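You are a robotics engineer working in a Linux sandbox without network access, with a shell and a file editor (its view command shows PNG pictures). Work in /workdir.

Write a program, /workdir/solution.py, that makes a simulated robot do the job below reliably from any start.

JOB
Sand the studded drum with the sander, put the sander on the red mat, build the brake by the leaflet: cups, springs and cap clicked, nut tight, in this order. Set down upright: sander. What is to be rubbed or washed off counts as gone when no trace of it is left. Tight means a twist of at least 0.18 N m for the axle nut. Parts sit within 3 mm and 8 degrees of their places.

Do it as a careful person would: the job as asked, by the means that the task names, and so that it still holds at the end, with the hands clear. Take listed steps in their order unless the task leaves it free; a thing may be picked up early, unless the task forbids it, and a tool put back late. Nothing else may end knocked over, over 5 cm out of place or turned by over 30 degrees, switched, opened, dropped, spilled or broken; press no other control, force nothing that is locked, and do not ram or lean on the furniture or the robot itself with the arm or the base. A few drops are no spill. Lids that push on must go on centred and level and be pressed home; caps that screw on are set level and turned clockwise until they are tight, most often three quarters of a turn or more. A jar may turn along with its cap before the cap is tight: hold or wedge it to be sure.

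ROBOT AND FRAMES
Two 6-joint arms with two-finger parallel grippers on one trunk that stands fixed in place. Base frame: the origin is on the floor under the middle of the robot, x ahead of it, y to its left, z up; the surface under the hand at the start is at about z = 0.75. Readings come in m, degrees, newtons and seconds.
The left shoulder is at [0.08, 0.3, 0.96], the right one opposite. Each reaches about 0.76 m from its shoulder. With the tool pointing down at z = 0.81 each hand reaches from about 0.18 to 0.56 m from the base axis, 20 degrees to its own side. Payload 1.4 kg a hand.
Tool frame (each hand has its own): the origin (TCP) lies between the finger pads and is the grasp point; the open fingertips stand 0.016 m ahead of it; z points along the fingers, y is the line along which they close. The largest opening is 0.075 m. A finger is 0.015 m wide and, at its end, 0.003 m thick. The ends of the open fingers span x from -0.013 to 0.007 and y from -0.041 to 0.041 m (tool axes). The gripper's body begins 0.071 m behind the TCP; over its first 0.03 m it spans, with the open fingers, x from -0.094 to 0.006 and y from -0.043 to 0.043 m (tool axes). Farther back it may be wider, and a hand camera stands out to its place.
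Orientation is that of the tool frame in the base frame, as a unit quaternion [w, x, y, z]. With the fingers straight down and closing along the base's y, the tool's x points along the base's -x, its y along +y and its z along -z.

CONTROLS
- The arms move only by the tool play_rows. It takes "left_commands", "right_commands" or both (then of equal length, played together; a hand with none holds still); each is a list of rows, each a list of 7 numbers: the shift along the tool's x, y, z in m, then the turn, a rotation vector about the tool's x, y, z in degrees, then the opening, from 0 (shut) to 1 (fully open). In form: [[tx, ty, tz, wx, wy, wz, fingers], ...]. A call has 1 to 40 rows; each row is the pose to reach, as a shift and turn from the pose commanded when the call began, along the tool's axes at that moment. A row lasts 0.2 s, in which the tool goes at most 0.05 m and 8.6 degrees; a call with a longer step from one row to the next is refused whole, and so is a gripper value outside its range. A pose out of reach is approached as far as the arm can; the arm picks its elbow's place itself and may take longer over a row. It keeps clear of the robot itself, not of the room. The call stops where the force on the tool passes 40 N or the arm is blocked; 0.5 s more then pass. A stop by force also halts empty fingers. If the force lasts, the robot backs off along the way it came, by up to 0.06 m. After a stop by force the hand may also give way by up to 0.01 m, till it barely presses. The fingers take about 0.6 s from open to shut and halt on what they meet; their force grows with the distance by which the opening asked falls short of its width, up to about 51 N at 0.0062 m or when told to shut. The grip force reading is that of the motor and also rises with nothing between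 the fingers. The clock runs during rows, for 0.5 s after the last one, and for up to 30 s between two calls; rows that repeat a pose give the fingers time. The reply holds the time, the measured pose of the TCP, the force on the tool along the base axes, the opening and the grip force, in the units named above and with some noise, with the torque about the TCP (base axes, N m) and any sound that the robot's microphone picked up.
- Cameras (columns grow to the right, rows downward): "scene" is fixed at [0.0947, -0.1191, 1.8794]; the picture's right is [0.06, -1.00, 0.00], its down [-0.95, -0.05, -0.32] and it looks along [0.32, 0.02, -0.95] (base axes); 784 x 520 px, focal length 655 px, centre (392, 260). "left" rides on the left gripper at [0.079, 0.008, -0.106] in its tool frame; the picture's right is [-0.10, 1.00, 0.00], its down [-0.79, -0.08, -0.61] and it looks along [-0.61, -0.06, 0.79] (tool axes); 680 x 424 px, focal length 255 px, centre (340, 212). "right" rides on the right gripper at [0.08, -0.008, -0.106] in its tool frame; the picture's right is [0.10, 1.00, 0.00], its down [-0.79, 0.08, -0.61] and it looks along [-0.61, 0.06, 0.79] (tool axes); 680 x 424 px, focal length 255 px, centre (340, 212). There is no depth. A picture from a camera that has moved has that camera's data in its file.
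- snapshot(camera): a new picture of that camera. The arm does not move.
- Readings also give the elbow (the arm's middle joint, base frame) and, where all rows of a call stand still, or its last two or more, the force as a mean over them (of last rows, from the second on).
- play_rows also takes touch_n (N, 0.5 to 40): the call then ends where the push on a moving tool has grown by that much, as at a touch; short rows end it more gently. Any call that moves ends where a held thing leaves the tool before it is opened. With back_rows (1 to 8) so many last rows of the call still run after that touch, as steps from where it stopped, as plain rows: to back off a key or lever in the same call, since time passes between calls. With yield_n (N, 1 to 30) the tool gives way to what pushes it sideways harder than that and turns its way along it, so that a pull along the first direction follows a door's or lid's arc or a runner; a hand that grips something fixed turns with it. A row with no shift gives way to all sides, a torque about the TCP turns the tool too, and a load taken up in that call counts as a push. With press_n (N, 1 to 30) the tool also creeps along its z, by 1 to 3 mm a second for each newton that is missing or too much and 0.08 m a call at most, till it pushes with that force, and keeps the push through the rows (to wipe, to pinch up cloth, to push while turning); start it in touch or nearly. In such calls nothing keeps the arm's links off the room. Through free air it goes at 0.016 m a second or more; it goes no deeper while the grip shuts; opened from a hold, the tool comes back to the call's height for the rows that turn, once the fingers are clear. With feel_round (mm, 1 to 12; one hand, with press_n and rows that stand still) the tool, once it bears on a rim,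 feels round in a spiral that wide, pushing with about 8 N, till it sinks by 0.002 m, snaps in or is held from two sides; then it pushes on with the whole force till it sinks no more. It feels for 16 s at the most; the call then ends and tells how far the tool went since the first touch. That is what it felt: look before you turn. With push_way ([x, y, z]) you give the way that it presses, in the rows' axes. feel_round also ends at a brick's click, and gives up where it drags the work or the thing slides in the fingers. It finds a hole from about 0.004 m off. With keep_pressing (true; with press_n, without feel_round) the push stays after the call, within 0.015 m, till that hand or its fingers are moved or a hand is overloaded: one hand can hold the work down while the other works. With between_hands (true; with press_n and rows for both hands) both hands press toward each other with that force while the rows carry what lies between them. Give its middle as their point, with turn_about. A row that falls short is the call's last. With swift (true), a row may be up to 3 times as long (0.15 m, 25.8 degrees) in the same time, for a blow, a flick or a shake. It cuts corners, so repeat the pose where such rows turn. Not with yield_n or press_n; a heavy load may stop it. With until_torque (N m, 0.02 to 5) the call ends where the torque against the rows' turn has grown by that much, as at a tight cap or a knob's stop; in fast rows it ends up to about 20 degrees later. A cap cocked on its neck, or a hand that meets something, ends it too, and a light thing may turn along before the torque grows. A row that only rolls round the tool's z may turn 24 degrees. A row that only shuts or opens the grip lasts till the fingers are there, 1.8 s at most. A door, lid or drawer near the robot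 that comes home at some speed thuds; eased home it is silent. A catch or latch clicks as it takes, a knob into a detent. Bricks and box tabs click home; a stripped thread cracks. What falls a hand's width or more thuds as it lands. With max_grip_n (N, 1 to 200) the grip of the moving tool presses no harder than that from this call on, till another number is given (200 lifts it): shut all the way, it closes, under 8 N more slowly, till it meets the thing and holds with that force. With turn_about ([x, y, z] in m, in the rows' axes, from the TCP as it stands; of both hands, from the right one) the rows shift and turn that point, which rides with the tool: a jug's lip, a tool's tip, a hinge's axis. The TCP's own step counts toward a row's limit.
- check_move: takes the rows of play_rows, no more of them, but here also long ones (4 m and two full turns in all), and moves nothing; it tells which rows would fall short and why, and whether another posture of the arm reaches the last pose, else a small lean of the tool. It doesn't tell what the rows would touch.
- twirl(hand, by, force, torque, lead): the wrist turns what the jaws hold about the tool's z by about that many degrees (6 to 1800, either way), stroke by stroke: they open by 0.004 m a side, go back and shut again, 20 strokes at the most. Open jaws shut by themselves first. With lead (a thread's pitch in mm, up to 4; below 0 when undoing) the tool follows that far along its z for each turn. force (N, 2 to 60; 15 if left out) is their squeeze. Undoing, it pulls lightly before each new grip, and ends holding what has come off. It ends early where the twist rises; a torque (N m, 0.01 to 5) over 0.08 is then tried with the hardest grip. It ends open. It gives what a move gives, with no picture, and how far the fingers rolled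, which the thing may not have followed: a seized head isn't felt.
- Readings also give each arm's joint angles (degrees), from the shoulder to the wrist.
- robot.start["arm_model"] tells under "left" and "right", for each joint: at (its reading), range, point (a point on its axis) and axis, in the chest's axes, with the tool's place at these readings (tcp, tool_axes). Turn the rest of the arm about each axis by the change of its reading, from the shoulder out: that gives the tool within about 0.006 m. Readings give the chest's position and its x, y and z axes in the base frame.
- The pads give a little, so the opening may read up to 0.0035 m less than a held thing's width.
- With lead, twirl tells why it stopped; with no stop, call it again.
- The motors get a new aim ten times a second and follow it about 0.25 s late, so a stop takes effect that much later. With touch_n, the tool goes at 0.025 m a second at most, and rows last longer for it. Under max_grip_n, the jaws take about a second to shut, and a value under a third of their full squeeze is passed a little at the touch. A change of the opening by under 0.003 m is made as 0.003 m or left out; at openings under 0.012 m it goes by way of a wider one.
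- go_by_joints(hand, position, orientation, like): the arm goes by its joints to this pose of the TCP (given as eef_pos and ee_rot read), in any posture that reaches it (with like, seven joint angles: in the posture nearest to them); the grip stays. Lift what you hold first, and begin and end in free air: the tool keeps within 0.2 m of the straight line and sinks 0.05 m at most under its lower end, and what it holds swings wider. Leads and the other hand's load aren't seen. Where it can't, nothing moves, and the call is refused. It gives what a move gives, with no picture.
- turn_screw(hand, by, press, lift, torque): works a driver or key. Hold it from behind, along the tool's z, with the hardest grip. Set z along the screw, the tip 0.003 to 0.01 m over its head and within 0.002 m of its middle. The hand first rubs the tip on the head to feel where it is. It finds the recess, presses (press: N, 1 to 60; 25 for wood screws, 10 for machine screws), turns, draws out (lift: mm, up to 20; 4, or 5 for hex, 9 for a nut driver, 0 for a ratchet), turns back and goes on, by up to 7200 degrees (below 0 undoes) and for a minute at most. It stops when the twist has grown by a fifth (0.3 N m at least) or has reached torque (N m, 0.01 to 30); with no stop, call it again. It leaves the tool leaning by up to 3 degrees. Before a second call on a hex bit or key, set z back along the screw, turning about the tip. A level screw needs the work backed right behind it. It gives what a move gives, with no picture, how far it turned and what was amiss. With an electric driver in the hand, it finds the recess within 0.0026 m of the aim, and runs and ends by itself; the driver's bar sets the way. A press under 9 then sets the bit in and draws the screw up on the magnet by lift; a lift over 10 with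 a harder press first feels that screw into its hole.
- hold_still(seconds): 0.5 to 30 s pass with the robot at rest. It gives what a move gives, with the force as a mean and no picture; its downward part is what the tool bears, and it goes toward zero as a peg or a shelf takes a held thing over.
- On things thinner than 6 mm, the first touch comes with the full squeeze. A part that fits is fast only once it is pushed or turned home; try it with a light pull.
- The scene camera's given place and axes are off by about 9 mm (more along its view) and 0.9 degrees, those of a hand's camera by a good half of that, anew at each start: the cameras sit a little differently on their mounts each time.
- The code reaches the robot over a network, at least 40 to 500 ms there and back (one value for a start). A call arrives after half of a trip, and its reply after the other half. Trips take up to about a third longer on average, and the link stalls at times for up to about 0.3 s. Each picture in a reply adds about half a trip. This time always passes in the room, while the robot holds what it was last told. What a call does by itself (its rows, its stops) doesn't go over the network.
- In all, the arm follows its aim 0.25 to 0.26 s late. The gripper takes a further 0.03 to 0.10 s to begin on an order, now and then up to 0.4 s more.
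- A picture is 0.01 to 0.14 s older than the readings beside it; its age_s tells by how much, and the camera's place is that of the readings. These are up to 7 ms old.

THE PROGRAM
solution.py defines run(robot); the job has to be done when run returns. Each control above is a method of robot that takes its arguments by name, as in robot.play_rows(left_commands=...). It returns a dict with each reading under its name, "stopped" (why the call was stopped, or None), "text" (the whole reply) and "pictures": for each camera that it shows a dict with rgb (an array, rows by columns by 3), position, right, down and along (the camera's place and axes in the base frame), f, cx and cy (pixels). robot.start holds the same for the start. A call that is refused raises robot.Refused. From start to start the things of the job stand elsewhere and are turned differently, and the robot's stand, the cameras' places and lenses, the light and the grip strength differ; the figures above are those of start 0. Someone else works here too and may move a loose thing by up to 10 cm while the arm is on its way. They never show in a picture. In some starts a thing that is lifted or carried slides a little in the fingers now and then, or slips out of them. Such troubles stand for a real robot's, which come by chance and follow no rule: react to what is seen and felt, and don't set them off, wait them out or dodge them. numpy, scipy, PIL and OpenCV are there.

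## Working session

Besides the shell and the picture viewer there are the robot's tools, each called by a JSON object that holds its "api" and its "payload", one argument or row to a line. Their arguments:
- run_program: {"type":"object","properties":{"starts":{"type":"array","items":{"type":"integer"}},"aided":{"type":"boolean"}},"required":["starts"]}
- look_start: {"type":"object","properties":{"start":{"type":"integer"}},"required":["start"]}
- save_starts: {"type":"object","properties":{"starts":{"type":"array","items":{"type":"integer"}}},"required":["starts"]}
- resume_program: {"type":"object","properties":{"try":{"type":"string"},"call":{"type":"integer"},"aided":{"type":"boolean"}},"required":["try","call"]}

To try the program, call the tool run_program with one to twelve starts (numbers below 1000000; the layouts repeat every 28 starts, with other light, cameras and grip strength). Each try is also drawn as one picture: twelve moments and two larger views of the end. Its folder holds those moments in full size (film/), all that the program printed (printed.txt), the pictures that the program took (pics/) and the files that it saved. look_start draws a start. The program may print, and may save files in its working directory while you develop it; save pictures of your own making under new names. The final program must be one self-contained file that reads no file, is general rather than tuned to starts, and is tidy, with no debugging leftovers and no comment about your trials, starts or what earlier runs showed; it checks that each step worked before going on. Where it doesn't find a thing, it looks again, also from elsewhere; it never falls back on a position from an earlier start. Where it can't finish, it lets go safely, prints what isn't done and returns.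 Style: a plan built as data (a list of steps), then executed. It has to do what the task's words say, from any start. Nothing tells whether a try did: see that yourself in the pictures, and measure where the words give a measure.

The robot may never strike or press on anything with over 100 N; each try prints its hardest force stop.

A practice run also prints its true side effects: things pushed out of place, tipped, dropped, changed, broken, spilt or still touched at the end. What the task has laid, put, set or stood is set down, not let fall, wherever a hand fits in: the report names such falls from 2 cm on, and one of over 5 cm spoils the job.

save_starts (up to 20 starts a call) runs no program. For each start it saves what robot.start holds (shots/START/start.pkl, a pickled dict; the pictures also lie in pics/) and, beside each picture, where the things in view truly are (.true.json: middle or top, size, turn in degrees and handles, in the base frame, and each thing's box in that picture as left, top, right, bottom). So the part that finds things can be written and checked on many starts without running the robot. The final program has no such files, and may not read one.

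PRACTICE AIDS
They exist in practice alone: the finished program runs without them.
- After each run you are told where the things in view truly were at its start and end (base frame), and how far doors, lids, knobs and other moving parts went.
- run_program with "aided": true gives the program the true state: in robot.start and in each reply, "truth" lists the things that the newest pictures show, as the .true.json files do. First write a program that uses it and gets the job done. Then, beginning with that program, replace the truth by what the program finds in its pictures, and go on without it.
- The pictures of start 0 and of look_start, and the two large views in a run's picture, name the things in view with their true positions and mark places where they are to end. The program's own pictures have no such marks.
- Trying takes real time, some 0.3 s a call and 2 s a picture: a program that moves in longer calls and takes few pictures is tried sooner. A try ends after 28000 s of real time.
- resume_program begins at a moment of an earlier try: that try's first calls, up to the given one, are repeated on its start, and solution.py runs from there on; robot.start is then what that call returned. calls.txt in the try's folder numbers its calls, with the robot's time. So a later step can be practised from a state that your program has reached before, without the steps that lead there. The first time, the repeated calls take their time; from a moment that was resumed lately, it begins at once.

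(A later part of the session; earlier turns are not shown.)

```bash
cd /workdir && ls src && wc -l src/*.py && cat tmp/b && cat src/g_hand.py
```

```text
a_base.py
b_shape.py
c_fit.py
d_kin.py
dev0.py
dev1.py
e_belief.py
f_parts.py
g_hand.py
h_room.py
i_kinds.py
j_cell.py
k_route.py
l_moves.py
m_sand.py
n_drum.py
o_nut.py
p_find.py
q_survey.py
r_job.py
   130 src/a_base.py
   139 src/b_shape.py
   146 src/c_fit.py
    73 src/d_kin.py
    41 src/dev0.py
    25 src/dev1.py
   146 src/e_belief.py
    68 src/f_parts.py
   322 src/g_hand.py
   169 src/h_room.py
   153 src/i_kinds.py
   187 src/j_cell.py
   151 src/k_route.py
   450 src/l_moves.py
   104 src/m_sand.py
   285 src/n_drum.py
    79 src/o_nut.py
   192 src/p_find.py
   211 src/q_survey.py
   288 src/r_job.py
  3359 total
#!/bin/bash
# tmp/b upto [run n]...
cd /workdir; U=$1; shift; R=""; while [ -n "$2" ]; do R="$R('$1',$2),"; shift; shift; done; echo "UPTO=$U; RESUME=[$R]" > tmp/par.py; tmp/build.sh tmp/run17.py tmp/par.py; python tmp/final.py tmp/fin.py; python tmp/lint.py tmp/fin.py
# ---------------------------------------------------------------------------------------------
# A hand: where it truly is, and how its soft, sticky joints are brought to a pose.
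# ---------------------------------------------------------------------------------------------

FULL_OPENING = 75.0
JOINT_RANGE = np.array([[-140, -80, 24, -84, 8, -114], [80, 112, 170, 84, 172, 114]])
USUAL_TORQUES = np.array([0, 9, 5, 0.7, 0, 0])
PLAY = 0.18
ERROR_SIGMA = np.array([[1.0, 0.8, 0.8, 2.2, 1.8, 2.2],       # of the joints' zeros
                        [0.0, 0.03, 0.04, 0.15, 0.15, 0.2],   # of their bend under 1 N m
                        [0.04, 0.03, 0.02, 0.02, 0.04, 0.04]])  # of their backlash
ERROR_MEAN = np.array([[0.0] * 6, [0.0, 0.045, 0.03, 0.6, 0.7, 0.3], [0.16, 0.04, 0.0, 0.0, 0.07, 0.06]])
WOBBLE = np.array([0.05, 0.04, 0.05, 0.12, 0.12, 0.12])
REACH_ERROR = (-3.0, 2.5)   # mean and spread

# z; x of the edge on the camera's side and of the far edge; y of the inner and the outer face
FINGER_SECTIONS = [(-49, 6.3, -67.1, 3.1, 23.4), (-39, 6.3, -56.2, 2.6, 19.3), (-27, 6.3, -44.4, 2.0, 14.3),
                   (-15, 6.3, -33.5, 1.5, 9.0), (-3, 6.2, -23.1, 0.95, 6.0), (7, 6.2, -14.6, 0.5, 4.5),
                   (14, 6.2, -8.6, 0.2, 3.2), (16, 5.5, -6.2, 0.3, 2.9), (17, 4.2, -4.1, 0.6, 2.3)]
FINGERS = {s: loft([[(x, s * y, z) for x, y in [(far, inner), (near, inner), (near, outer), (far, outer)][::s]]
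                    for z, near, far, inner, outer in FINGER_SECTIONS], BLACK, ends=(0, 1)) for s in (1, -1)}
PALM = (prism(box(-95, 8, -66, 66), -84, -49, BLACK) + prism(box(-85, -10, -34, 34), -250, -84, BLACK)).faces
STALK = (prism(box(0, 70, -10, 10), -126, -102, BLACK) + prism(box(62, 104, -32, 32), -134, -92, BLACK)).faces
BEAM = prism(ring(48, 6), -0.15, 1.15, BLACK).faces


def read_pose(reply, side):
    pose = shift(*np.array(reply[f"{side}_eef_pos"]) * 1000 - BENCH)
    pose[:3, :3] = Rotation.from_quat(np.roll(reply[f"{side}_ee_rot"], -1)).as_matrix()
    return pose


class Gripper:
    """Where a hand, its fingers and its camera truly are, given the readings."""

    def __init__(self, belief, side, start):
        self.belief, self.side = belief, side
        self.mount = inv(read_pose(start, side)) @ Picture(start["pictures"][side]).told
        self.joints, self.slack = np.delete(start[f"{side}_joint angles"], 2), np.zeros(6)
        self.opening = FULL_OPENING
        self.weight, self.bears = 0.0, np.zeros(3)   # of the load, and where on the tool it hangs
        self.push = np.zeros(3)                      # the force that the tool is to put on what it touches
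        self.forget()
        self.read(start)

    def forget(self):
        """Begins with what holds for any such arm. Pictures do not tell how far out things are, all together; its reach does."""
        belief, side, joints = self.belief, self.side, self.joints
        belief.reset((side, "errors"), ERROR_SIGMA.ravel(), ERROR_MEAN.ravel())
        belief.reset((side, "wobble"), WOBBLE)
        belief.reset((side, "foot"), [4.0, 3.0, 2.0, 0.3, 0.5, 0.0])
        belief.reset((side, "mount"), [3.2, 3.2, 5.5, 0.3, 0.3, 0.3])
        belief.reset((side, "jaws"), [0.2])
        usual = tool_pose([*shoulder(side)[:2] + [480, 0], 80], 0, 35)
        self.joints = inverse(side, usual)
        self.terms = self.error_terms(self.joints, np.zeros(6))
        pose, motion = self.frame(belief.mean)
        belief.tell((adjoint(shift(*-pose[:3, 3])) @ motion)[0], usual[0, 3] - pose[0, 3] + REACH_ERROR[0], REACH_ERROR[1])
        self.joints, self.terms, self.measured = joints, self.error_terms(joints, self.slack), False

    def read(self, reply, way=()):
        """Takes in a reply; way: joint angles that the arm has passed since the last one."""
        joints = inverse(self.side, read_pose(reply, self.side))
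        told = np.delete(reply[f"{self.side}_joint angles"], 2)
        if not np.abs(joints - told).max() < 0.5:
            joints = told
        steps = np.diff([self.joints, *way, joints], axis=0)
        for step in steps:
            self.slack = np.clip(self.slack + step / PLAY, -1, 1)
        kept = np.exp(-np.abs(steps).sum(0) / 12)
        self.belief.fade((self.side, "wobble"), kept, WOBBLE * np.sqrt(1 - kept ** 2))
        opening = reply[f"{self.side}_opening"] * 1000
        if opening != self.opening:
            self.belief.reset((self.side, "jaws"), [0.1 if opening > FULL_OPENING - 0.5 else 0.4 if opening else 3.0])
        self.joints, self.opening = joints, opening
        self.force = np.array(reply[f"{self.side}_ft_force"])
        self.torque = np.array(reply[f"{self.side}_wrist_torque"])
        self.terms = self.error_terms(joints, self.slack)

    def burden(self, joints):
        """The torques on the joints from the load and from the push."""
        point = apply(forward(self.side, joints), self.bears)
        return joint_torques(self.side, joints, -self.weight * UP - self.push, point)

    def error_terms(self, joints, slack):
        torques = weight_torques(self.side, joints) + self.burden(joints) - USUAL_TORQUES
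        return np.hstack([np.eye(6), np.diag(torques), -np.diag(slack)])

    def error(self, x):
        blocks = self.belief.blocks
        return self.terms @ x[blocks[self.side, "errors"]] + x[blocks[self.side, "wobble"]]

    def frame(self, x):
        links = link_poses(self.side, self.joints + self.error(x))
        motion, turns = np.zeros((6, len(x))), screws(self.side, links)
        motion[:, self.belief.blocks[self.side, "errors"]] = turns @ self.terms
        motion[:, self.belief.blocks[self.side, "wobble"]] = turns
        motion[:, self.belief.blocks[self.side, "foot"]] = adjoint(shift(*shoulder(self.side)))
        return self.foot(x) @ links[-1], motion

    def foot(self, x):
        place = shift(*shoulder(self.side))
        return place @ step_pose(x[self.belief.blocks[self.side, "foot"]]) @ inv(place)

    def camera(self, x):
        return self.belief.stepped(x, (self.side, "mount"), self.mount, self.mount, self.frame)

    def finger(self, sign, x):
        (pose, motion), block = self.frame(x), self.belief.blocks[self.side, "jaws"]
        motion[:3, block] = sign * pose[:3, 1:2] / 2
        return pose @ shift(y=sign * (self.opening + x[block][0]) / 2), motion

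    @property
    def pose(self):
        return self.frame(self.belief.mean)[0]

    @property
    def eye(self):
        return self.camera(self.belief.mean)[0]

    @property
    def body(self):
        return apply(self.pose, PALM)

    @property
    def fingers(self):
        return np.concatenate([apply(sight.frame(self.belief.mean)[0], sight.shape.faces) for sight in self.sights])

    @property
    def solid(self):
        """All of the hand and the arm that may hide things from another camera."""
        joints = [link[:3, 3] for link in link_poses(self.side, self.joints)[1:5]]
        arm = [apply(along(*pair), BEAM * [1, 1, np.linalg.norm(pair[1] - pair[0])]) for pair in itertools.pairwise(joints)]
        return np.concatenate([self.body, apply(self.pose, STALK), self.fingers, *arm])

    @property
    def sights(self):
        return [Sight(shape, functools.partial(self.finger, sign)) for sign, shape in FINGERS.items()]


ROWS_PER_CALL, ROW_SHIFT, ROW_TURN = 40, 42.0, 7.5
TREMBLING = 33.0   # with the elbow straighter than this, the arm trembles
FRICTION = np.array([0.3, 0.9, 0.6, 0.55, 0.5, 0.45])           # how far each joint trails its aim
STIFFNESS = np.array([1.4, 1.4, 1.4, 0.175, 0.175, 0.175])       # N m for each degree that it trails


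class Failed(Exception):
    """A step did not work."""


class Lost(Failed):
    """A thing is not where it was thought to be."""

    def __init__(self, thing, words="is not where it should be"):
        super().__init__(f"the {thing.kind.name} {words}")
        self.thing = thing


class Hopeless(Failed):
    """It is of no use to try the step again."""


class NoWay(Failed):
    """A hand has not moved, as there is no free way."""


def between(first, second, share):
    """The pose that is a share of the way from one pose to another."""
    return first @ step_pose(share * pose_step(inv(first) @ second))


def row_count(first, second, pace):
    step = pose_step(inv(first) @ second)
    return max(np.linalg.norm(step[:3]) / min(pace, ROW_SHIFT), np.linalg.norm(step[3:]) / ROW_TURN)


class Hand(Gripper):
    stays = False   # where it is, while the other one moves

    def __init__(self, robot, belief, side):
        super().__init__(belief, side, robot.start)
        self.robot, self.aim, self.jaws, self.synced = robot, self.joints.copy(), FULL_OPENING, False
        self.ahead, self.bias = np.zeros(6), np.zeros(6)
        self.held, self.grasp, self.parked, self.clicks = None, None, False, 0
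        self.shunned = []   # poses at which something has not worked

    def joints_for(self, pose, short=7.0):
        """The readings at which the tool is truly at a pose, or falls a little short of it."""
        joints = inverse(self.side, inv(self.foot(self.belief.mean)) @ pose, short)
        if np.isnan(joints).any():
            raise Failed(f"the {self.side} arm is too short")
        errors = self.belief.mean[self.belief.blocks[self.side, "errors"]]
        return joints - self.error(self.belief.mean) - (self.error_terms(joints, self.slack) - self.terms) @ errors

    def play(self, aims, jaws=None, **options):
        """Sends joint aims as rows, and tells why the robot stopped, if it did."""
        self.jaws = self.jaws if jaws is None else float(np.clip(jaws, 0, FULL_OPENING))
        rows, stride = [], 3.0 if options.get("swift") else 1.05
        for ends in itertools.pairwise([self.aim, *np.clip(aims, JOINT_RANGE[0] - 4, JOINT_RANGE[1] + 3)]):
            for count in itertools.count(2):
                way = np.linspace(*ends, count)
                if all(row_count(*step, ROW_SHIFT) < stride for step in itertools.pairwise(forward(self.side, way))):
                    break
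            rows += list(way[1:])
        for first in range(0, len(rows), ROWS_PER_CALL):
            batch = np.array(rows[first:first + ROWS_PER_CALL])
            origin = inv(forward(self.side, self.aim))
            commands = [[*pose_step(origin @ forward(self.side, aim)) / [1e3, 1e3, 1e3, 1, 1, 1], self.jaws / FULL_OPENING]
                        for aim in batch]
            reply = self.call(self.robot.play_rows, **{f"{self.side}_commands": np.array(commands).tolist()}, **options)
            way = list(itertools.accumulate(batch, lambda q, aim: np.clip(q, aim - FRICTION, aim + FRICTION),
                                            initial=self.joints))
            self.read(reply, way if not reply["stopped"] and np.abs(batch - self.aim).max() > 4 else ())
            self.aim = batch[-1]
            trouble = reply["stopped"] or next((reply[key] for key in reply if "out of reach" in key), None)
            if trouble:
                self.aim, self.synced = self.joints.copy(), False
            self.check_hold()
            if trouble:
                return trouble
        return None

    def call(self, control, **arguments):
        try:
            self.reply = control(**arguments)
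        except self.robot.Refused as refusal:
            raise Failed(f"the {self.side} arm refused a move: {refusal}") from None
        self.clicks += "snap" in str(self.reply.get("heard"))
        return self.reply

    def check_hold(self):
        if self.held and (self.opening < max(self.grasp.width - 7, self.grasp.width / 3) or "left the tool" in str(self.reply["stopped"])):
            thing, self.held = self.held, None
            raise Lost(thing)

    def jump(self, aim):
        """Gives the robot a joint aim outright, and tells why it stopped, if it did."""
        pose = forward(self.side, aim)
        quaternion = np.roll(Rotation.from_matrix(pose[:3, :3]).as_quat(), 1)
        try:
            self.read(self.call(self.robot.go_by_joints, hand=self.side, position=((pose[:3, 3] + BENCH) / 1000).tolist(),
                                orientation=quaternion.tolist(), like=np.insert(aim, 2, 0).tolist()))
        except Failed:
            return self.read(self.call(self.robot.hold_still, seconds=0.5)) if self.stays else self.play([aim])
        self.synced = not self.reply["stopped"]
        self.aim = aim if self.synced else self.joints.copy()
        self.check_hold()
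        return self.reply["stopped"]

    def relax(self):
        """Stops pushing, and stays where it is."""
        self.push = np.zeros(3)
        self.follow([self.joints])

    def sync(self):
        """In free air: the robot's own aim is unknown after a stop."""
        if not self.synced:
            self.jump(self.aim)

    @property
    def friction(self):
        """The shoulder sticks the more, the more it bears; joints that tremble hardly stick."""
        friction = FRICTION + 0.06 * (weight_torques(self.side, self.joints)[1] - 8.5) * np.eye(6)[1]
        friction[1:4] *= np.clip(1 + (self.joints[2] - TREMBLING) / 6, 0.2, 1)
        return friction

    def lead(self, way):
        """Aims that draw the joints along a way: each runs ahead by its friction and by its burden."""
        aims, friction = [], self.friction
        for last, joints in zip([self.joints, *way], way):
            self.ahead = np.clip(self.ahead + 6 * (joints - last), -friction, friction)
            aims.append(joints + self.ahead + self.bias - self.burden(joints) / STIFFNESS)
        return aims

    def follow(self, way, jaws=None, **options):
        return self.play(self.lead(way), jaws, **options)

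    def line(self, goal, pace=ROW_SHIFT, start=None):
        """The joint readings along a straight line to a pose."""
        start = self.pose if start is None else start
        count = max(1, int(np.ceil(row_count(start, goal, pace))))
        return [self.joints_for(between(start, goal, k / count)) for k in range(1, count + 1)]

    def go(self, goal, pace=ROW_SHIFT, jaws=None, **options):
        return self.follow(self.line(goal, pace), jaws, **options)

    def settle(self, goal, point=(0, 0, 0), tolerance=(1.0, 1.0), tries=6):
        """Brings a point of the tool to where a pose has it, within tolerances sideways and in height."""
        bias = self.bias
        for attempt in range(tries + 1):
            miss = apply(goal, point) - apply(self.pose, point)
            off = max(np.hypot(*miss[:2]) / tolerance[0], abs(miss[2]) / tolerance[1])
            if off < 1 or attempt == tries:
                self.bias = self.bias if off < 2.5 else bias   # else it was not friction that held it up
                return off
            self.play([self.nudge(self.joints_for(goal))])

    def nudge(self, target):
        """The aim that works the joints, which have stuck short of a target, on towards it."""
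        error, friction = target - self.joints, self.friction
        self.ahead = np.clip(np.where(error * self.ahead < 0, 0.4 * self.ahead, self.ahead) + 3 * error, -friction, friction)
        self.bias = np.clip(self.bias + np.where(np.abs(self.ahead) == friction, 0.3 * error.clip(-1, 1), 0), -1.2, 1.2)
        return target + self.ahead + self.bias - self.burden(target) / STIFFNESS

    @property
    def points(self):
        """Points all over the hand and the forearm."""
        elbow, wrist, swing = (link[:3, 3] for link in link_poses(self.side, self.joints)[2:5])
        centres = np.r_[apply(self.pose, HAND_BALLS[:, :3]), np.linspace(elbow, wrist, 8), [swing]]
        radii = np.r_[HAND_BALLS[:, 3], [ARM_RADIUS] * 9]
        skin = centres[:, None] + radii[:, None, None] * ALL_ROUND
        return np.r_[skin.reshape(-1, 3), apply(self.pose, finger_points(self.opening))]

    def snapshot(self):
        return Picture(self.robot.snapshot(camera=self.side)["pictures"][self.side])


def tool_pose(position, yaw, pitch, roll=0.0):
    """The fingers point down, then are raised by pitch towards the heading yaw."""
    return shift(*position) @ rz(yaw) @ ry(180 - pitch) @ rz(roll)
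```

```bash
cd /workdir && cat src/l_moves.py
```

```text
# ---------------------------------------------------------------------------------------------
# Taking, setting down, fitting and pressing.
# ---------------------------------------------------------------------------------------------

GRIP_POINT = np.array([0.0, 0.0, 11.0])
RESTING, JUST_SEATED, ASTRAY = np.array([[2, 2, 0.3, 0.1, 0.1, 3], [1, 1, 1.5, 1.5, 1.5, 1.5], [5, 5, 4, 7, 7, 7]])   # doubts
SPRING_REACH = 612.0   # farther from the shoulder, the arm is too unsteady to lift a spring


def distance_from(hand, thing):
    return np.hypot(*(thing.pose[:3, 3] - shoulder(hand.side))[:2])


def close_on(cell, thing, hand, grasp, source):
    """Brings the jaws round a thing, which counts as lying at a pose, and shuts them; gives how far off they are."""
    thing.base = thing.base @ inv(thing.pose) @ source
    jaws = min(grasp.width + thing.kind.spare, FULL_OPENING) if grasp.width else 0

    def at(back):
        return backed(thing.pose @ grasp.pose, back)

    def look(reach, least):
        if not cell.look(hand, [thing], reach, least=least):
            raise Lost(thing)
        if thing.kind is SPRING and twist(thing.pose, source) > 22:
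            raise Failed("the spring has rolled over")

    room, wide = cell.room(hand), min(jaws + 20, FULL_OPENING)
    cell.travel(hand, room.clear_of(room.steady(at(50), wide) @ inv(at(50)) @ at(0), 50), wide)
    look(24, max(0.42 - 0.03 * cell.setbacks, 0.3))   # glare and mirrored wood may swallow many of its edges
    hand.go(room.steady(at(24), jaws), 12, jaws)
    look(8, 0.3)
    hand.settle(at(22), GRIP_POINT, (2.0, 4), 3)
    hand.go(at(0), 6)
    if hand.settle(at(0), GRIP_POINT, (1.8, 1.2)) > 5:
        hand.shunned.append(at(0))
        raise Failed(f"something is in the way at the {thing.kind.name}")
    if finger_height(at(0), jaws) < (3.2 if thing.kind is SPRING else 2):
        hand.bears, hand.push = GRIP_POINT, -3 * UP
        hand.follow([hand.joints_for(shift(z=-2) @ at(0))] * 2)
    hand.play([hand.aim], 0)
    hand.push = np.zeros(3)
    LOG("took", thing.kind.name, hand.side, "off", pose_step(inv(hand.pose) @ at(0)), "opening", hand.opening, hand.force)
    return pose_step(inv(hand.pose) @ at(0))


def grip(cell, thing, leg):
    hand, grasp = leg.hand, leg.grasp
    off = close_on(cell, thing, hand, grasp, leg.source)
    if not -5 < hand.opening - grasp.width < 3:
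        hand.shunned.append(hand.pose)
        hand.play([hand.aim], grasp.width + thing.kind.spare)
        raise Lost(thing)
    hand.held, hand.grasp = thing, grasp
    pivot = shift(*GRIP_POINT) @ ry(angle_of(*(way_back(hand.pose) @ hand.pose[:3, :3])[[2, 0]]))
    rolled = shift(z=BARREL_HEIGHT) @ rx(grasp.roll) @ shift(z=-BARREL_HEIGHT)
    tilt = 1.7 if len(thing.kind.turns) >= 6 else 3.0
    thing.put(step_pose(off * [1, 0, 1, 0, 1, 0]) @ inv(grasp.pose) @ rolled, [1.5, 0.6, 1.5, tilt, tilt, 1.5], hand, pivot)


def way_to_draw(cell, thing, hand, pose, raked):
    """The clear shift along the bench that best brings a thing nearer to a hand, or round an obstacle; None if there is none."""
    room, inward = cell.room(hand, [thing]), unit((shoulder(hand.side) - thing.pose[:3, 3]) * [1, 1, 0])
    points = np.r_[apply(thing.pose, thing.kind.points[::20]), apply(pose, finger_points(20)[::5])]
    ways = np.array([length * apply(rz(aside), inward) for aside in range(-80, 81, 20) for length in (55, 40, 25, 15)])
    if raked:   # the fingers have to go backwards, and the rest of it swings round
        points = points[np.linalg.norm(points - apply(pose, GRIP_POINT), axis=1) < 25]
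        ways = ways[unit(ways) @ unit(pose[:3, 2] * [1, 1, 0]) < -0.85]

    def gains(start):
        gaps = room.gap(points + start + np.linspace(6 * unit(ways), ways, 6)[:, :, None], far=8).min(0)
        reached = ~np.isnan(room.joints(np.array([shift(*start + way) @ pose for way in ways]))).any(1)
        return np.where(reached & (gaps > 2.5), ways @ inward + 3 * gaps, -np.inf)

    totals = [gain + 0.6 * gains(way).max(initial=0) if gain > -np.inf else gain for way, gain in zip(ways, gains(np.zeros(3)))]
    return ways[np.argmax(totals)] if max(totals, default=0) > 45 else None


def tug(cell, thing):
    """Pinches what the fingertips can reach of a far thing, and draws it nearer along the bench; returns if it cannot."""
    for _ in range(4):
        hold = best_hold(cell, thing, thing.kind.tugs, thing.kind.spare)
        if not hold:
            return
        hand, grasp, source = hold
        way = way_to_draw(cell, thing, hand, source @ grasp.pose, not grasp.width)
        hand.shunned.append(source @ grasp.pose)
        if way is None:
            continue
        close_on(cell, thing, hand, grasp, source)
        LOG("tug", way, grasp.width)
        hand.push = -2 * UP * (finger_height(hand.pose, hand.opening) < 3)
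        hand.go(shift(*way) @ hand.pose, 6)
        if grasp.width:
            let_go(hand, thing.kind.spare + 10)
        else:   # opened down here, raking fingers would wedge between hook and coil
            hand.relax()
            hand.go(shift(z=20) @ hand.pose, 7)
        thing.put(shift(*way) @ thing.pose, RESTING)
        raise Lost(thing, "was out of reach and has been drawn nearer")


def height_on_spindle(cell, thing):
    """How high up the spindle a thing is; infinite if it is elsewhere."""
    place = apply(inv(cell.plate.pose), thing.pose[:3, 3])
    return place[2] if np.hypot(*place[:2]) < 12 else np.inf


def threaded(cell, thing):
    return height_on_spindle(cell, thing) < SHOULDER_TOP - 4


def take(cell, thing, leg):
    hand = leg.hand
    grip(cell, thing, leg)
    hand.weight, hand.bears = thing.kind.weight, apply(thing.base, thing.kind.middle)
    if not threaded(cell, thing):
        hand.go(cell.room(hand).raised(hand.pose, hand.pose[2, 3] + 35), 12)
    cell.look(hand, [thing])


def let_go(hand, spare):
    hand.weight, hand.held = 0.0, None
    hand.relax()
    hand.play([hand.aim], hand.opening + spare)


def tool_for(hand, pose):
    """The pose of the tool at which what it holds is at a pose."""
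    return pose @ inv(hand.held.pose) @ hand.pose


def within_reach(cell, hand, pose, heights, point=(0, 0, 0)):
    """A pose for a held thing, turned about a point of it as far as its slant in the hand and the arm's reach ask."""
    room, slant = cell.room(hand), pose_step(hand.grasp.pose @ inv(hand.pose) @ hand.held.pose)[3:]
    for share in (0, 0.25, 0.5, 0.75, 1):
        turned = pose @ shift(*point) @ turn(share * slant) @ inv(shift(*point))
        if not np.isnan(room.joints(np.array([tool_for(hand, shift(z=height) @ turned) for height in heights]))).any():
            if share: LOG("slant", share, slant)
            return turned
    return pose


def set_down(cell, hand, pose):
    thing = hand.held
    for floor in (other for other in cell.things if other.kind in (MAT, BEARING) and not other.holder):
        if np.linalg.norm((floor.pose - pose)[:2, 3]) < 15:
            place = inv(floor.pose) @ pose
            cell.travel(hand, cell.room(hand).raised(tool_for(hand, shift(z=25) @ pose), tool_for(hand, shift(z=55) @ pose)[2, 3]))
            if not cell.look(hand, [floor], 24):
                raise Lost(floor)
            pose = shift(*(floor.pose @ place - pose)[:2, 3]) @ pose
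    held = within_reach(cell, hand, pose, (0, 25))
    cell.travel(hand, tool_for(hand, shift(z=25) @ held))
    cell.look(hand, [thing])
    hand.go(tool_for(hand, shift(z=5) @ held), 8)
    hand.settle(tool_for(hand, shift(z=4) @ held), GRIP_POINT, (2, 2), 3)
    hand.push = -1.5 * UP
    hand.go(tool_for(hand, shift(z=-1) @ held), 3)
    miss = (thing.pose - pose)[:3, 3]
    LOG("down", miss, hand.force)
    let_go(hand, thing.kind.spare)
    thing.put(shift(*miss[:2]) @ pose, RESTING + (thing.kind is SPRING) * np.array([0, 0, 0.5, 3, 3, 0]))
    cell.back_off(hand, 35)
    if not cell.look(hand, [thing], 16):
        raise Lost(thing)


def unload(cell, hand):
    """Lays down a thing that hangs so badly in the hand that it cannot be set down as it should stand."""
    thing, room = hand.held, cell.room(hand)
    middle = apply(inv(hand.pose) @ thing.pose, thing.kind.middle)
    poses, costs = [], []
    for (place, cost), yaw, pitch, roll in itertools.product(open_places(cell, thing), (-30, 0, 30), PITCHES, range(-90, 91, 45)):
        pose = tool_pose([0, 0, 0], heading(place - shoulder(hand.side)) + yaw, pitch, roll)
        lowest = apply(pose, np.r_[room.load, finger_points(hand.opening + thing.kind.spare)])[:, 2].min()
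        poses.append(shift(*(place - apply(pose, middle))[:2], -lowest) @ pose)
        costs.append(cost + apply(poses[-1], middle)[2] / 3)
    poses = np.array(poses)
    costs = costs + strain(room.joints(poses)) + np.where(room.free(shift(z=8) @ poses, hand.opening) > 5, 0, np.inf)
    if costs.min() == np.inf:
        raise Failed(f"there is no room for the {thing.kind.name}")
    cell.travel(hand, shift(z=30) @ poses[costs.argmin()])
    hand.go(poses[costs.argmin()], 4)
    let_go(hand, thing.kind.spare)
    thing.put(thing.pose, ASTRAY)
    raise Lost(thing, "hung badly in the hand and has been laid down")


def fetch(cell, thing, goals, rise=0.0):
    """Takes a thing so that it can be brought to one of some poses; gives that last leg."""
    if thing.kind is SPRING and not thing.holder and min(distance_from(hand, thing) for hand in cell.hands) > SPRING_REACH:
        tug(cell, thing)
    for count in range(10):
        leg = route(cell, thing, goals, rise, max(4.5 - 0.7 * count, 0.5))
        if not leg and thing.holder in cell.hands:
            unload(cell, thing.holder)
        elif not leg:
            tug(cell, thing)
            raise Lost(thing, "is out of reach")
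        elif leg.hand.held is not thing:
            take(cell, thing, leg)
        elif leg.final:
            return leg
        else:
            set_down(cell, leg.hand, leg.target)
    raise Failed(f"no good hold on the {thing.kind.name}")


def put_aside(cell, thing, goal=None):
    """Sets a thing down on an open part of the bench, if it can be, off the drum's way to a goal."""
    drum, goal = cell.the(DRUM), apply(cell.plate.pose, [*LIFTING_AREA.mean(0), 0])[:2] if goal is None else goal
    spots = (bench_spots(cell, thing, lambda spot: drum.holder or path_gaps(drum, goal[None], spot[None, :2])[0] > 55)
             or bench_spots(cell, thing))
    spots = [spot for spot, _ in spots]
    if not spots:
        raise Failed(f"there is no room for the {thing.kind.name}")
    leg = fetch(cell, thing, (np.array(spots)[:, None] @ thing.kind.turns[::len(thing.kind.turns) // 12 + 1]).reshape(-1, 4, 4))
    set_down(cell, leg.hand, leg.target)


def stand_up(cell, thing):
    """Turns a thing that has tipped over most of the way back, and lets it settle on the bench."""
    leaning = shift(z=-apply(rx(-70), thing.kind.points)[:, 2].min()) @ rx(-70)
    spots = np.array([spot for spot, _ in bench_spots(cell, thing)]).reshape(-1, 4, 4)
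    leg = fetch(cell, thing, spots @ leaning)
    set_down(cell, leg.hand, leg.target)
    raise Lost(thing, "had tipped over and has been set up again")


@dataclass(eq=False)
class Seat:
    """Where a part belongs, in the plate's frame."""
    kind: Kind
    poses: np.ndarray
    entry: float          # how far above that it meets its mate
    clear: float = 20.0   # from how much higher it has to come straight down
    point: tuple = (0, 0, 0)   # the point of it that is steered
    bite: float = 3.8     # how far past its mate's edge it is surely in
    slack: float = 2.3    # how far above it may stop
    forces: tuple = ()    # with which it is pressed home
    clicks: bool = False
    spare: float = 5.0    # how far the jaws open to let it go
    captive: bool = False   # on the spindle, where it can only be too high
    doubt: float = 2.0    # about its place in the hand, along the line of sight
    brink: float = np.inf   # farther than this towards the spindle, it might go down beside its mate and fall

    @property
    def deep(self):
        return self.entry > 30


class Insertion:
    """Lowers a held thing to a depth above a pose on the plate."""

    taps, capture = 24, 1.1   # the most taps, and from how far off one of them goes in

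    def __init__(self, cell, thing, seat, goal, depth=0.0):
        self.cell, self.thing, self.hand, self.seat, self.goal, self.depth = cell, thing, thing.holder, seat, goal, depth
        self.point, self.shallow = apply(goal, seat.point), seat.entry < depth + 6
        self.probe, self.misses = apply(thing.base, seat.point), []

    def at(self, height, aside=(0, 0), tilt=(0, 0)):
        moved = shift(*self.point + [*aside, height]) @ turn([*tilt, 0]) @ shift(*-self.point)
        return tool_for(self.hand, self.cell.plate.pose @ moved @ self.goal)

    @property
    def off(self):
        return apply(inv(self.cell.plate.pose) @ self.thing.pose, self.seat.point) - self.point

    @property
    def down(self):
        return self.off[2] < self.depth + self.seat.slack

    @property
    def well_in(self):
        return self.off[2] < self.seat.entry - self.seat.bite

    def look(self):
        before = self.thing.pose
        self.cell.look(self.hand, [*self.cell.marks, self.thing])
        if twist(before, self.thing.pose) > 25:
            raise Failed(f"the {self.thing.kind.name} has turned in the hand")

    def hover(self, height, aside, tolerance, tries):
        point = apply(inv(self.hand.pose) @ self.thing.pose, self.seat.point)
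        self.hand.settle(self.at(height, aside), point, tolerance, tries)

    def sink(self, aside, force=3.0, step=8.0):
        """Goes down by a short stretch; a hard push is let up again at once. Tells how far it got."""
        hand, before, aims = self.hand, self.off[2], []
        hand.bears = apply(inv(hand.pose) @ self.thing.pose, self.thing.kind.middle)
        strengths = (force, force, force, 3, 3) if force > 3 else (3,) * 4 if hand.push.any() else (0, 0, 1.5, 3, 3)
        for share, strength in zip((0.4, 0.75, 1, 1, 1), strengths):
            hand.push = -strength * UP
            aims += hand.lead([hand.joints_for(self.at(max(before - share * step, self.depth - 2 - 2 * bool(self.depth)), aside))])
        trouble = hand.play(aims, swift=force > 3)
        LOG("sink", np.array(aside), force, self.off, pose_step(inv(self.cell.plate.pose) @ self.thing.pose @ inv(self.goal))[3:], hand.force, TT(self.thing), (trouble or "")[:40])
        return before - self.off[2]

    def approach(self):
        """Comes over the entry; gives how sure its place is along the line of sight and, much surer, across it."""
        height = self.seat.entry + self.seat.clear
        self.cell.travel(self.hand, self.at(height))
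        self.look()
        self.hand.go(self.at(height - 4), 8)
        self.hover(height - 8, (0, 0), (2, 4), 3)
        sight = unit((inv(self.cell.plate.pose) @ self.hand.eye)[:2, 3] - self.point[:2])
        return np.array([sight / self.seat.doubt, [sight[1] / 1.1, -sight[0] / 1.1]])

    def rise(self, height, aside):
        self.hand.push = np.zeros(3)
        self.hand.go(self.at(height, aside), 8)

    def tap(self, aside, look):
        """Comes down till something stops it, or it is well in."""
        entry = self.seat.entry
        self.rise(entry + 5, aside)
        if look:
            self.look()
        self.hover(entry + 3.5, aside, (0.8, 2.5), 4)
        while self.sink(aside) > 2 and self.off[2] > max(entry - 4, self.depth + 2):
            pass

    def enter(self):
        """Taps about the entry, at the likeliest places first, till the thing goes in."""
        asides = np.mgrid[-6:6.1:0.5, -6:6.1:0.5].reshape(2, -1).T
        sureness, inward = self.approach(), -unit(self.point[:2] + [0.1, 0])
        chances = np.exp(-0.5 * np.square(asides @ sureness.T).sum(1)) * (asides @ inward <= self.seat.brink)
        if self.shallow and (self.depth or self.seat.bite > self.seat.entry):   # a sure miss, to compare the others with
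            self.tap(np.copysign(4, sureness[1] @ inward) * unit(sureness[1]), True)
            self.went_in()
        for attempt in range(self.taps):
            aim = asides[chances.argmax()]
            self.tap(aim, attempt % 4 == 0)
            if np.linalg.norm(self.off[:2] - aim) > 12:
                break
            if self.went_in() and self.off[:2] @ inward < self.seat.brink + 0.7:
                return
            for place, weight in ((self.off[:2], 0.7), (aim, 0.25)):
                chances *= 1 - weight * np.exp(-np.square((asides - place) / self.capture).sum(1))
        raise Failed(f"the {self.thing.kind.name} does not go in")

    def went_in(self):
        """The camera's depth is rough, so a tap is also compared with those that have missed."""
        if self.well_in or not (self.shallow or self.seat.deep):
            return self.well_in
        level, mouth = apply(forward(self.hand.side, self.hand.joints), self.probe)[2], self.seat.entry + 1.5 * self.seat.deep
        LOG("level", level, np.array(self.misses))
        if self.misses and level < np.median(self.misses) - 1.4 and self.off[2] < mouth:
            if self.seat.deep:   # it has wedged
                self.sink(self.off[:2], 8.0)
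            if self.down or self.well_in:
                return True
        if self.off[2] < mouth + 2.5:
            self.misses.append(level)
        return False

    def slide(self):
        """Follows the mate down, pushing as hard as the fit asks."""
        force, moved_at = 3.0, 3.0
        while force < 36:
            gain = self.sink(self.off[:2] * 0.6, force, 12.0)
            if gain > 1.5:
                moved_at = force
            if gain < 5:
                if self.off[2] < self.depth + 7 and gain <= 1.5 and force > moved_at:
                    self.look()
                    if self.down:
                        return
                force += 3
        raise Failed(f"the {self.thing.kind.name} is stuck")

    def run(self):
        try:
            if not threaded(self.cell, self.thing):
                self.enter()
            if not self.down and not self.shallow:
                self.slide()
            if self.thing.kind is SPRING:   # its hooks have play in their holes
                self.hover(self.off[2], (0, 0), (1.3, 3), 3)
        except (Lost, NoWay):
            raise
        except Failed:
            self.withdraw()
            raise

    def withdraw(self):
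        """Draws the thing out; one that has jammed on the spindle is left there for a fresh grip."""
        self.hand.shunned.append(self.at(self.depth))
        if self.seat.deep and self.well_in:
            place = shift(z=self.off[2]) @ self.goal
            let_go(self.hand, self.seat.spare)
            return self.thing.put(place, JUST_SEATED + [0, 0, 3, 0, 0, 0], self.cell.plate)
        self.hand.relax()
        self.hand.go(self.cell.room(self.hand).raised(self.hand.pose, self.hand.pose[2, 3] + self.seat.entry + 20 - self.off[2]), 8)


def stiff_way(side, joints, point, most=10.0):
    """The way to push down on a point: leaning towards the line from the wrist, which would give way otherwise."""
    line = point - link_poses(side, joints)[3][:3, 3]
    slant = np.radians(min(angle_of(-line[2], np.hypot(*line[:2])), most))
    return unit(line * [1, 1, 0]) * np.sin(slant) - UP * np.cos(slant)


def bear_down(hand, forces):
    """Pushes down and lets up again, ever harder, till something clicks."""
    start, clicks = hand.pose, hand.clicks
    way = stiff_way(hand.side, hand.joints, apply(forward(hand.side, hand.joints), hand.bears))
    for force in forces:
        sunk = min(apply(hand.pose, hand.bears)[2] - apply(start, hand.bears)[2], 0)
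        joints, aims = hand.joints_for(shift(z=sunk) @ start), []
        for strength in (6, 6, force, force, force, force, 3):
            hand.push = strength * way
            aims += hand.lead([joints])
        trouble = hand.play(aims, swift=True)
        LOG("bear", force, (trouble or "")[:60], hand.force, apply(hand.pose, hand.bears) - apply(start, hand.bears))
        if hand.clicks > clicks or trouble:
            break
    hand.relax()


def press(cell, thing, home, forces):
    """Presses a thing home with the fingertips of a hand, and gives that hand."""
    hold = best_hold(cell, thing, thing.kind.touches, 0)
    if not hold:
        raise Failed(f"no hand can get at the {thing.kind.name}")
    hand, touch, source = hold
    turned, clicks = inv(thing.pose) @ source, hand.clicks

    def at(height):
        """A round thing that sits cocked is pressed on its high side."""
        place, lever = thing.pose @ turned, thing.kind.points[:, 0].max() / 3 * (len(thing.kind.turns) > 6)
        return shift(z=height) @ place @ shift(lever * np.clip(12 * place[2, 0], -1, 1)) @ touch.pose

    cell.travel(hand, at(20), touch.width)
    cell.look(hand, [*cell.marks, thing])
    hand.go(at(5), 8)
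    cell.look(hand, [*cell.marks, thing])
    hand.settle(at(4), TIP_EDGE, (0.9, 2))
    hand.bears, hand.push = TIP_EDGE, -2.5 * UP
    hand.follow([hand.joints_for(at(height)) for height in (2, 0, -1, -1)])
    LOG("on", apply(inv(thing.pose) @ hand.pose, TIP_EDGE))
    if thing.kind is SPRING and hand.clicks == clicks:   # it may lean on its hooks
        hand.settle(shift(*(home - thing.pose)[:2, 3] @ home[:2, 1] * home[:2, 1]) @ at(-1), TIP_EDGE, (1.3, 4), 3)
        LOG("centred", apply(inv(home) @ hand.pose, TIP_EDGE))
    if hand.clicks == clicks:
        bear_down(hand, forces)
    cell.back_off(hand, 35)
    return hand
```

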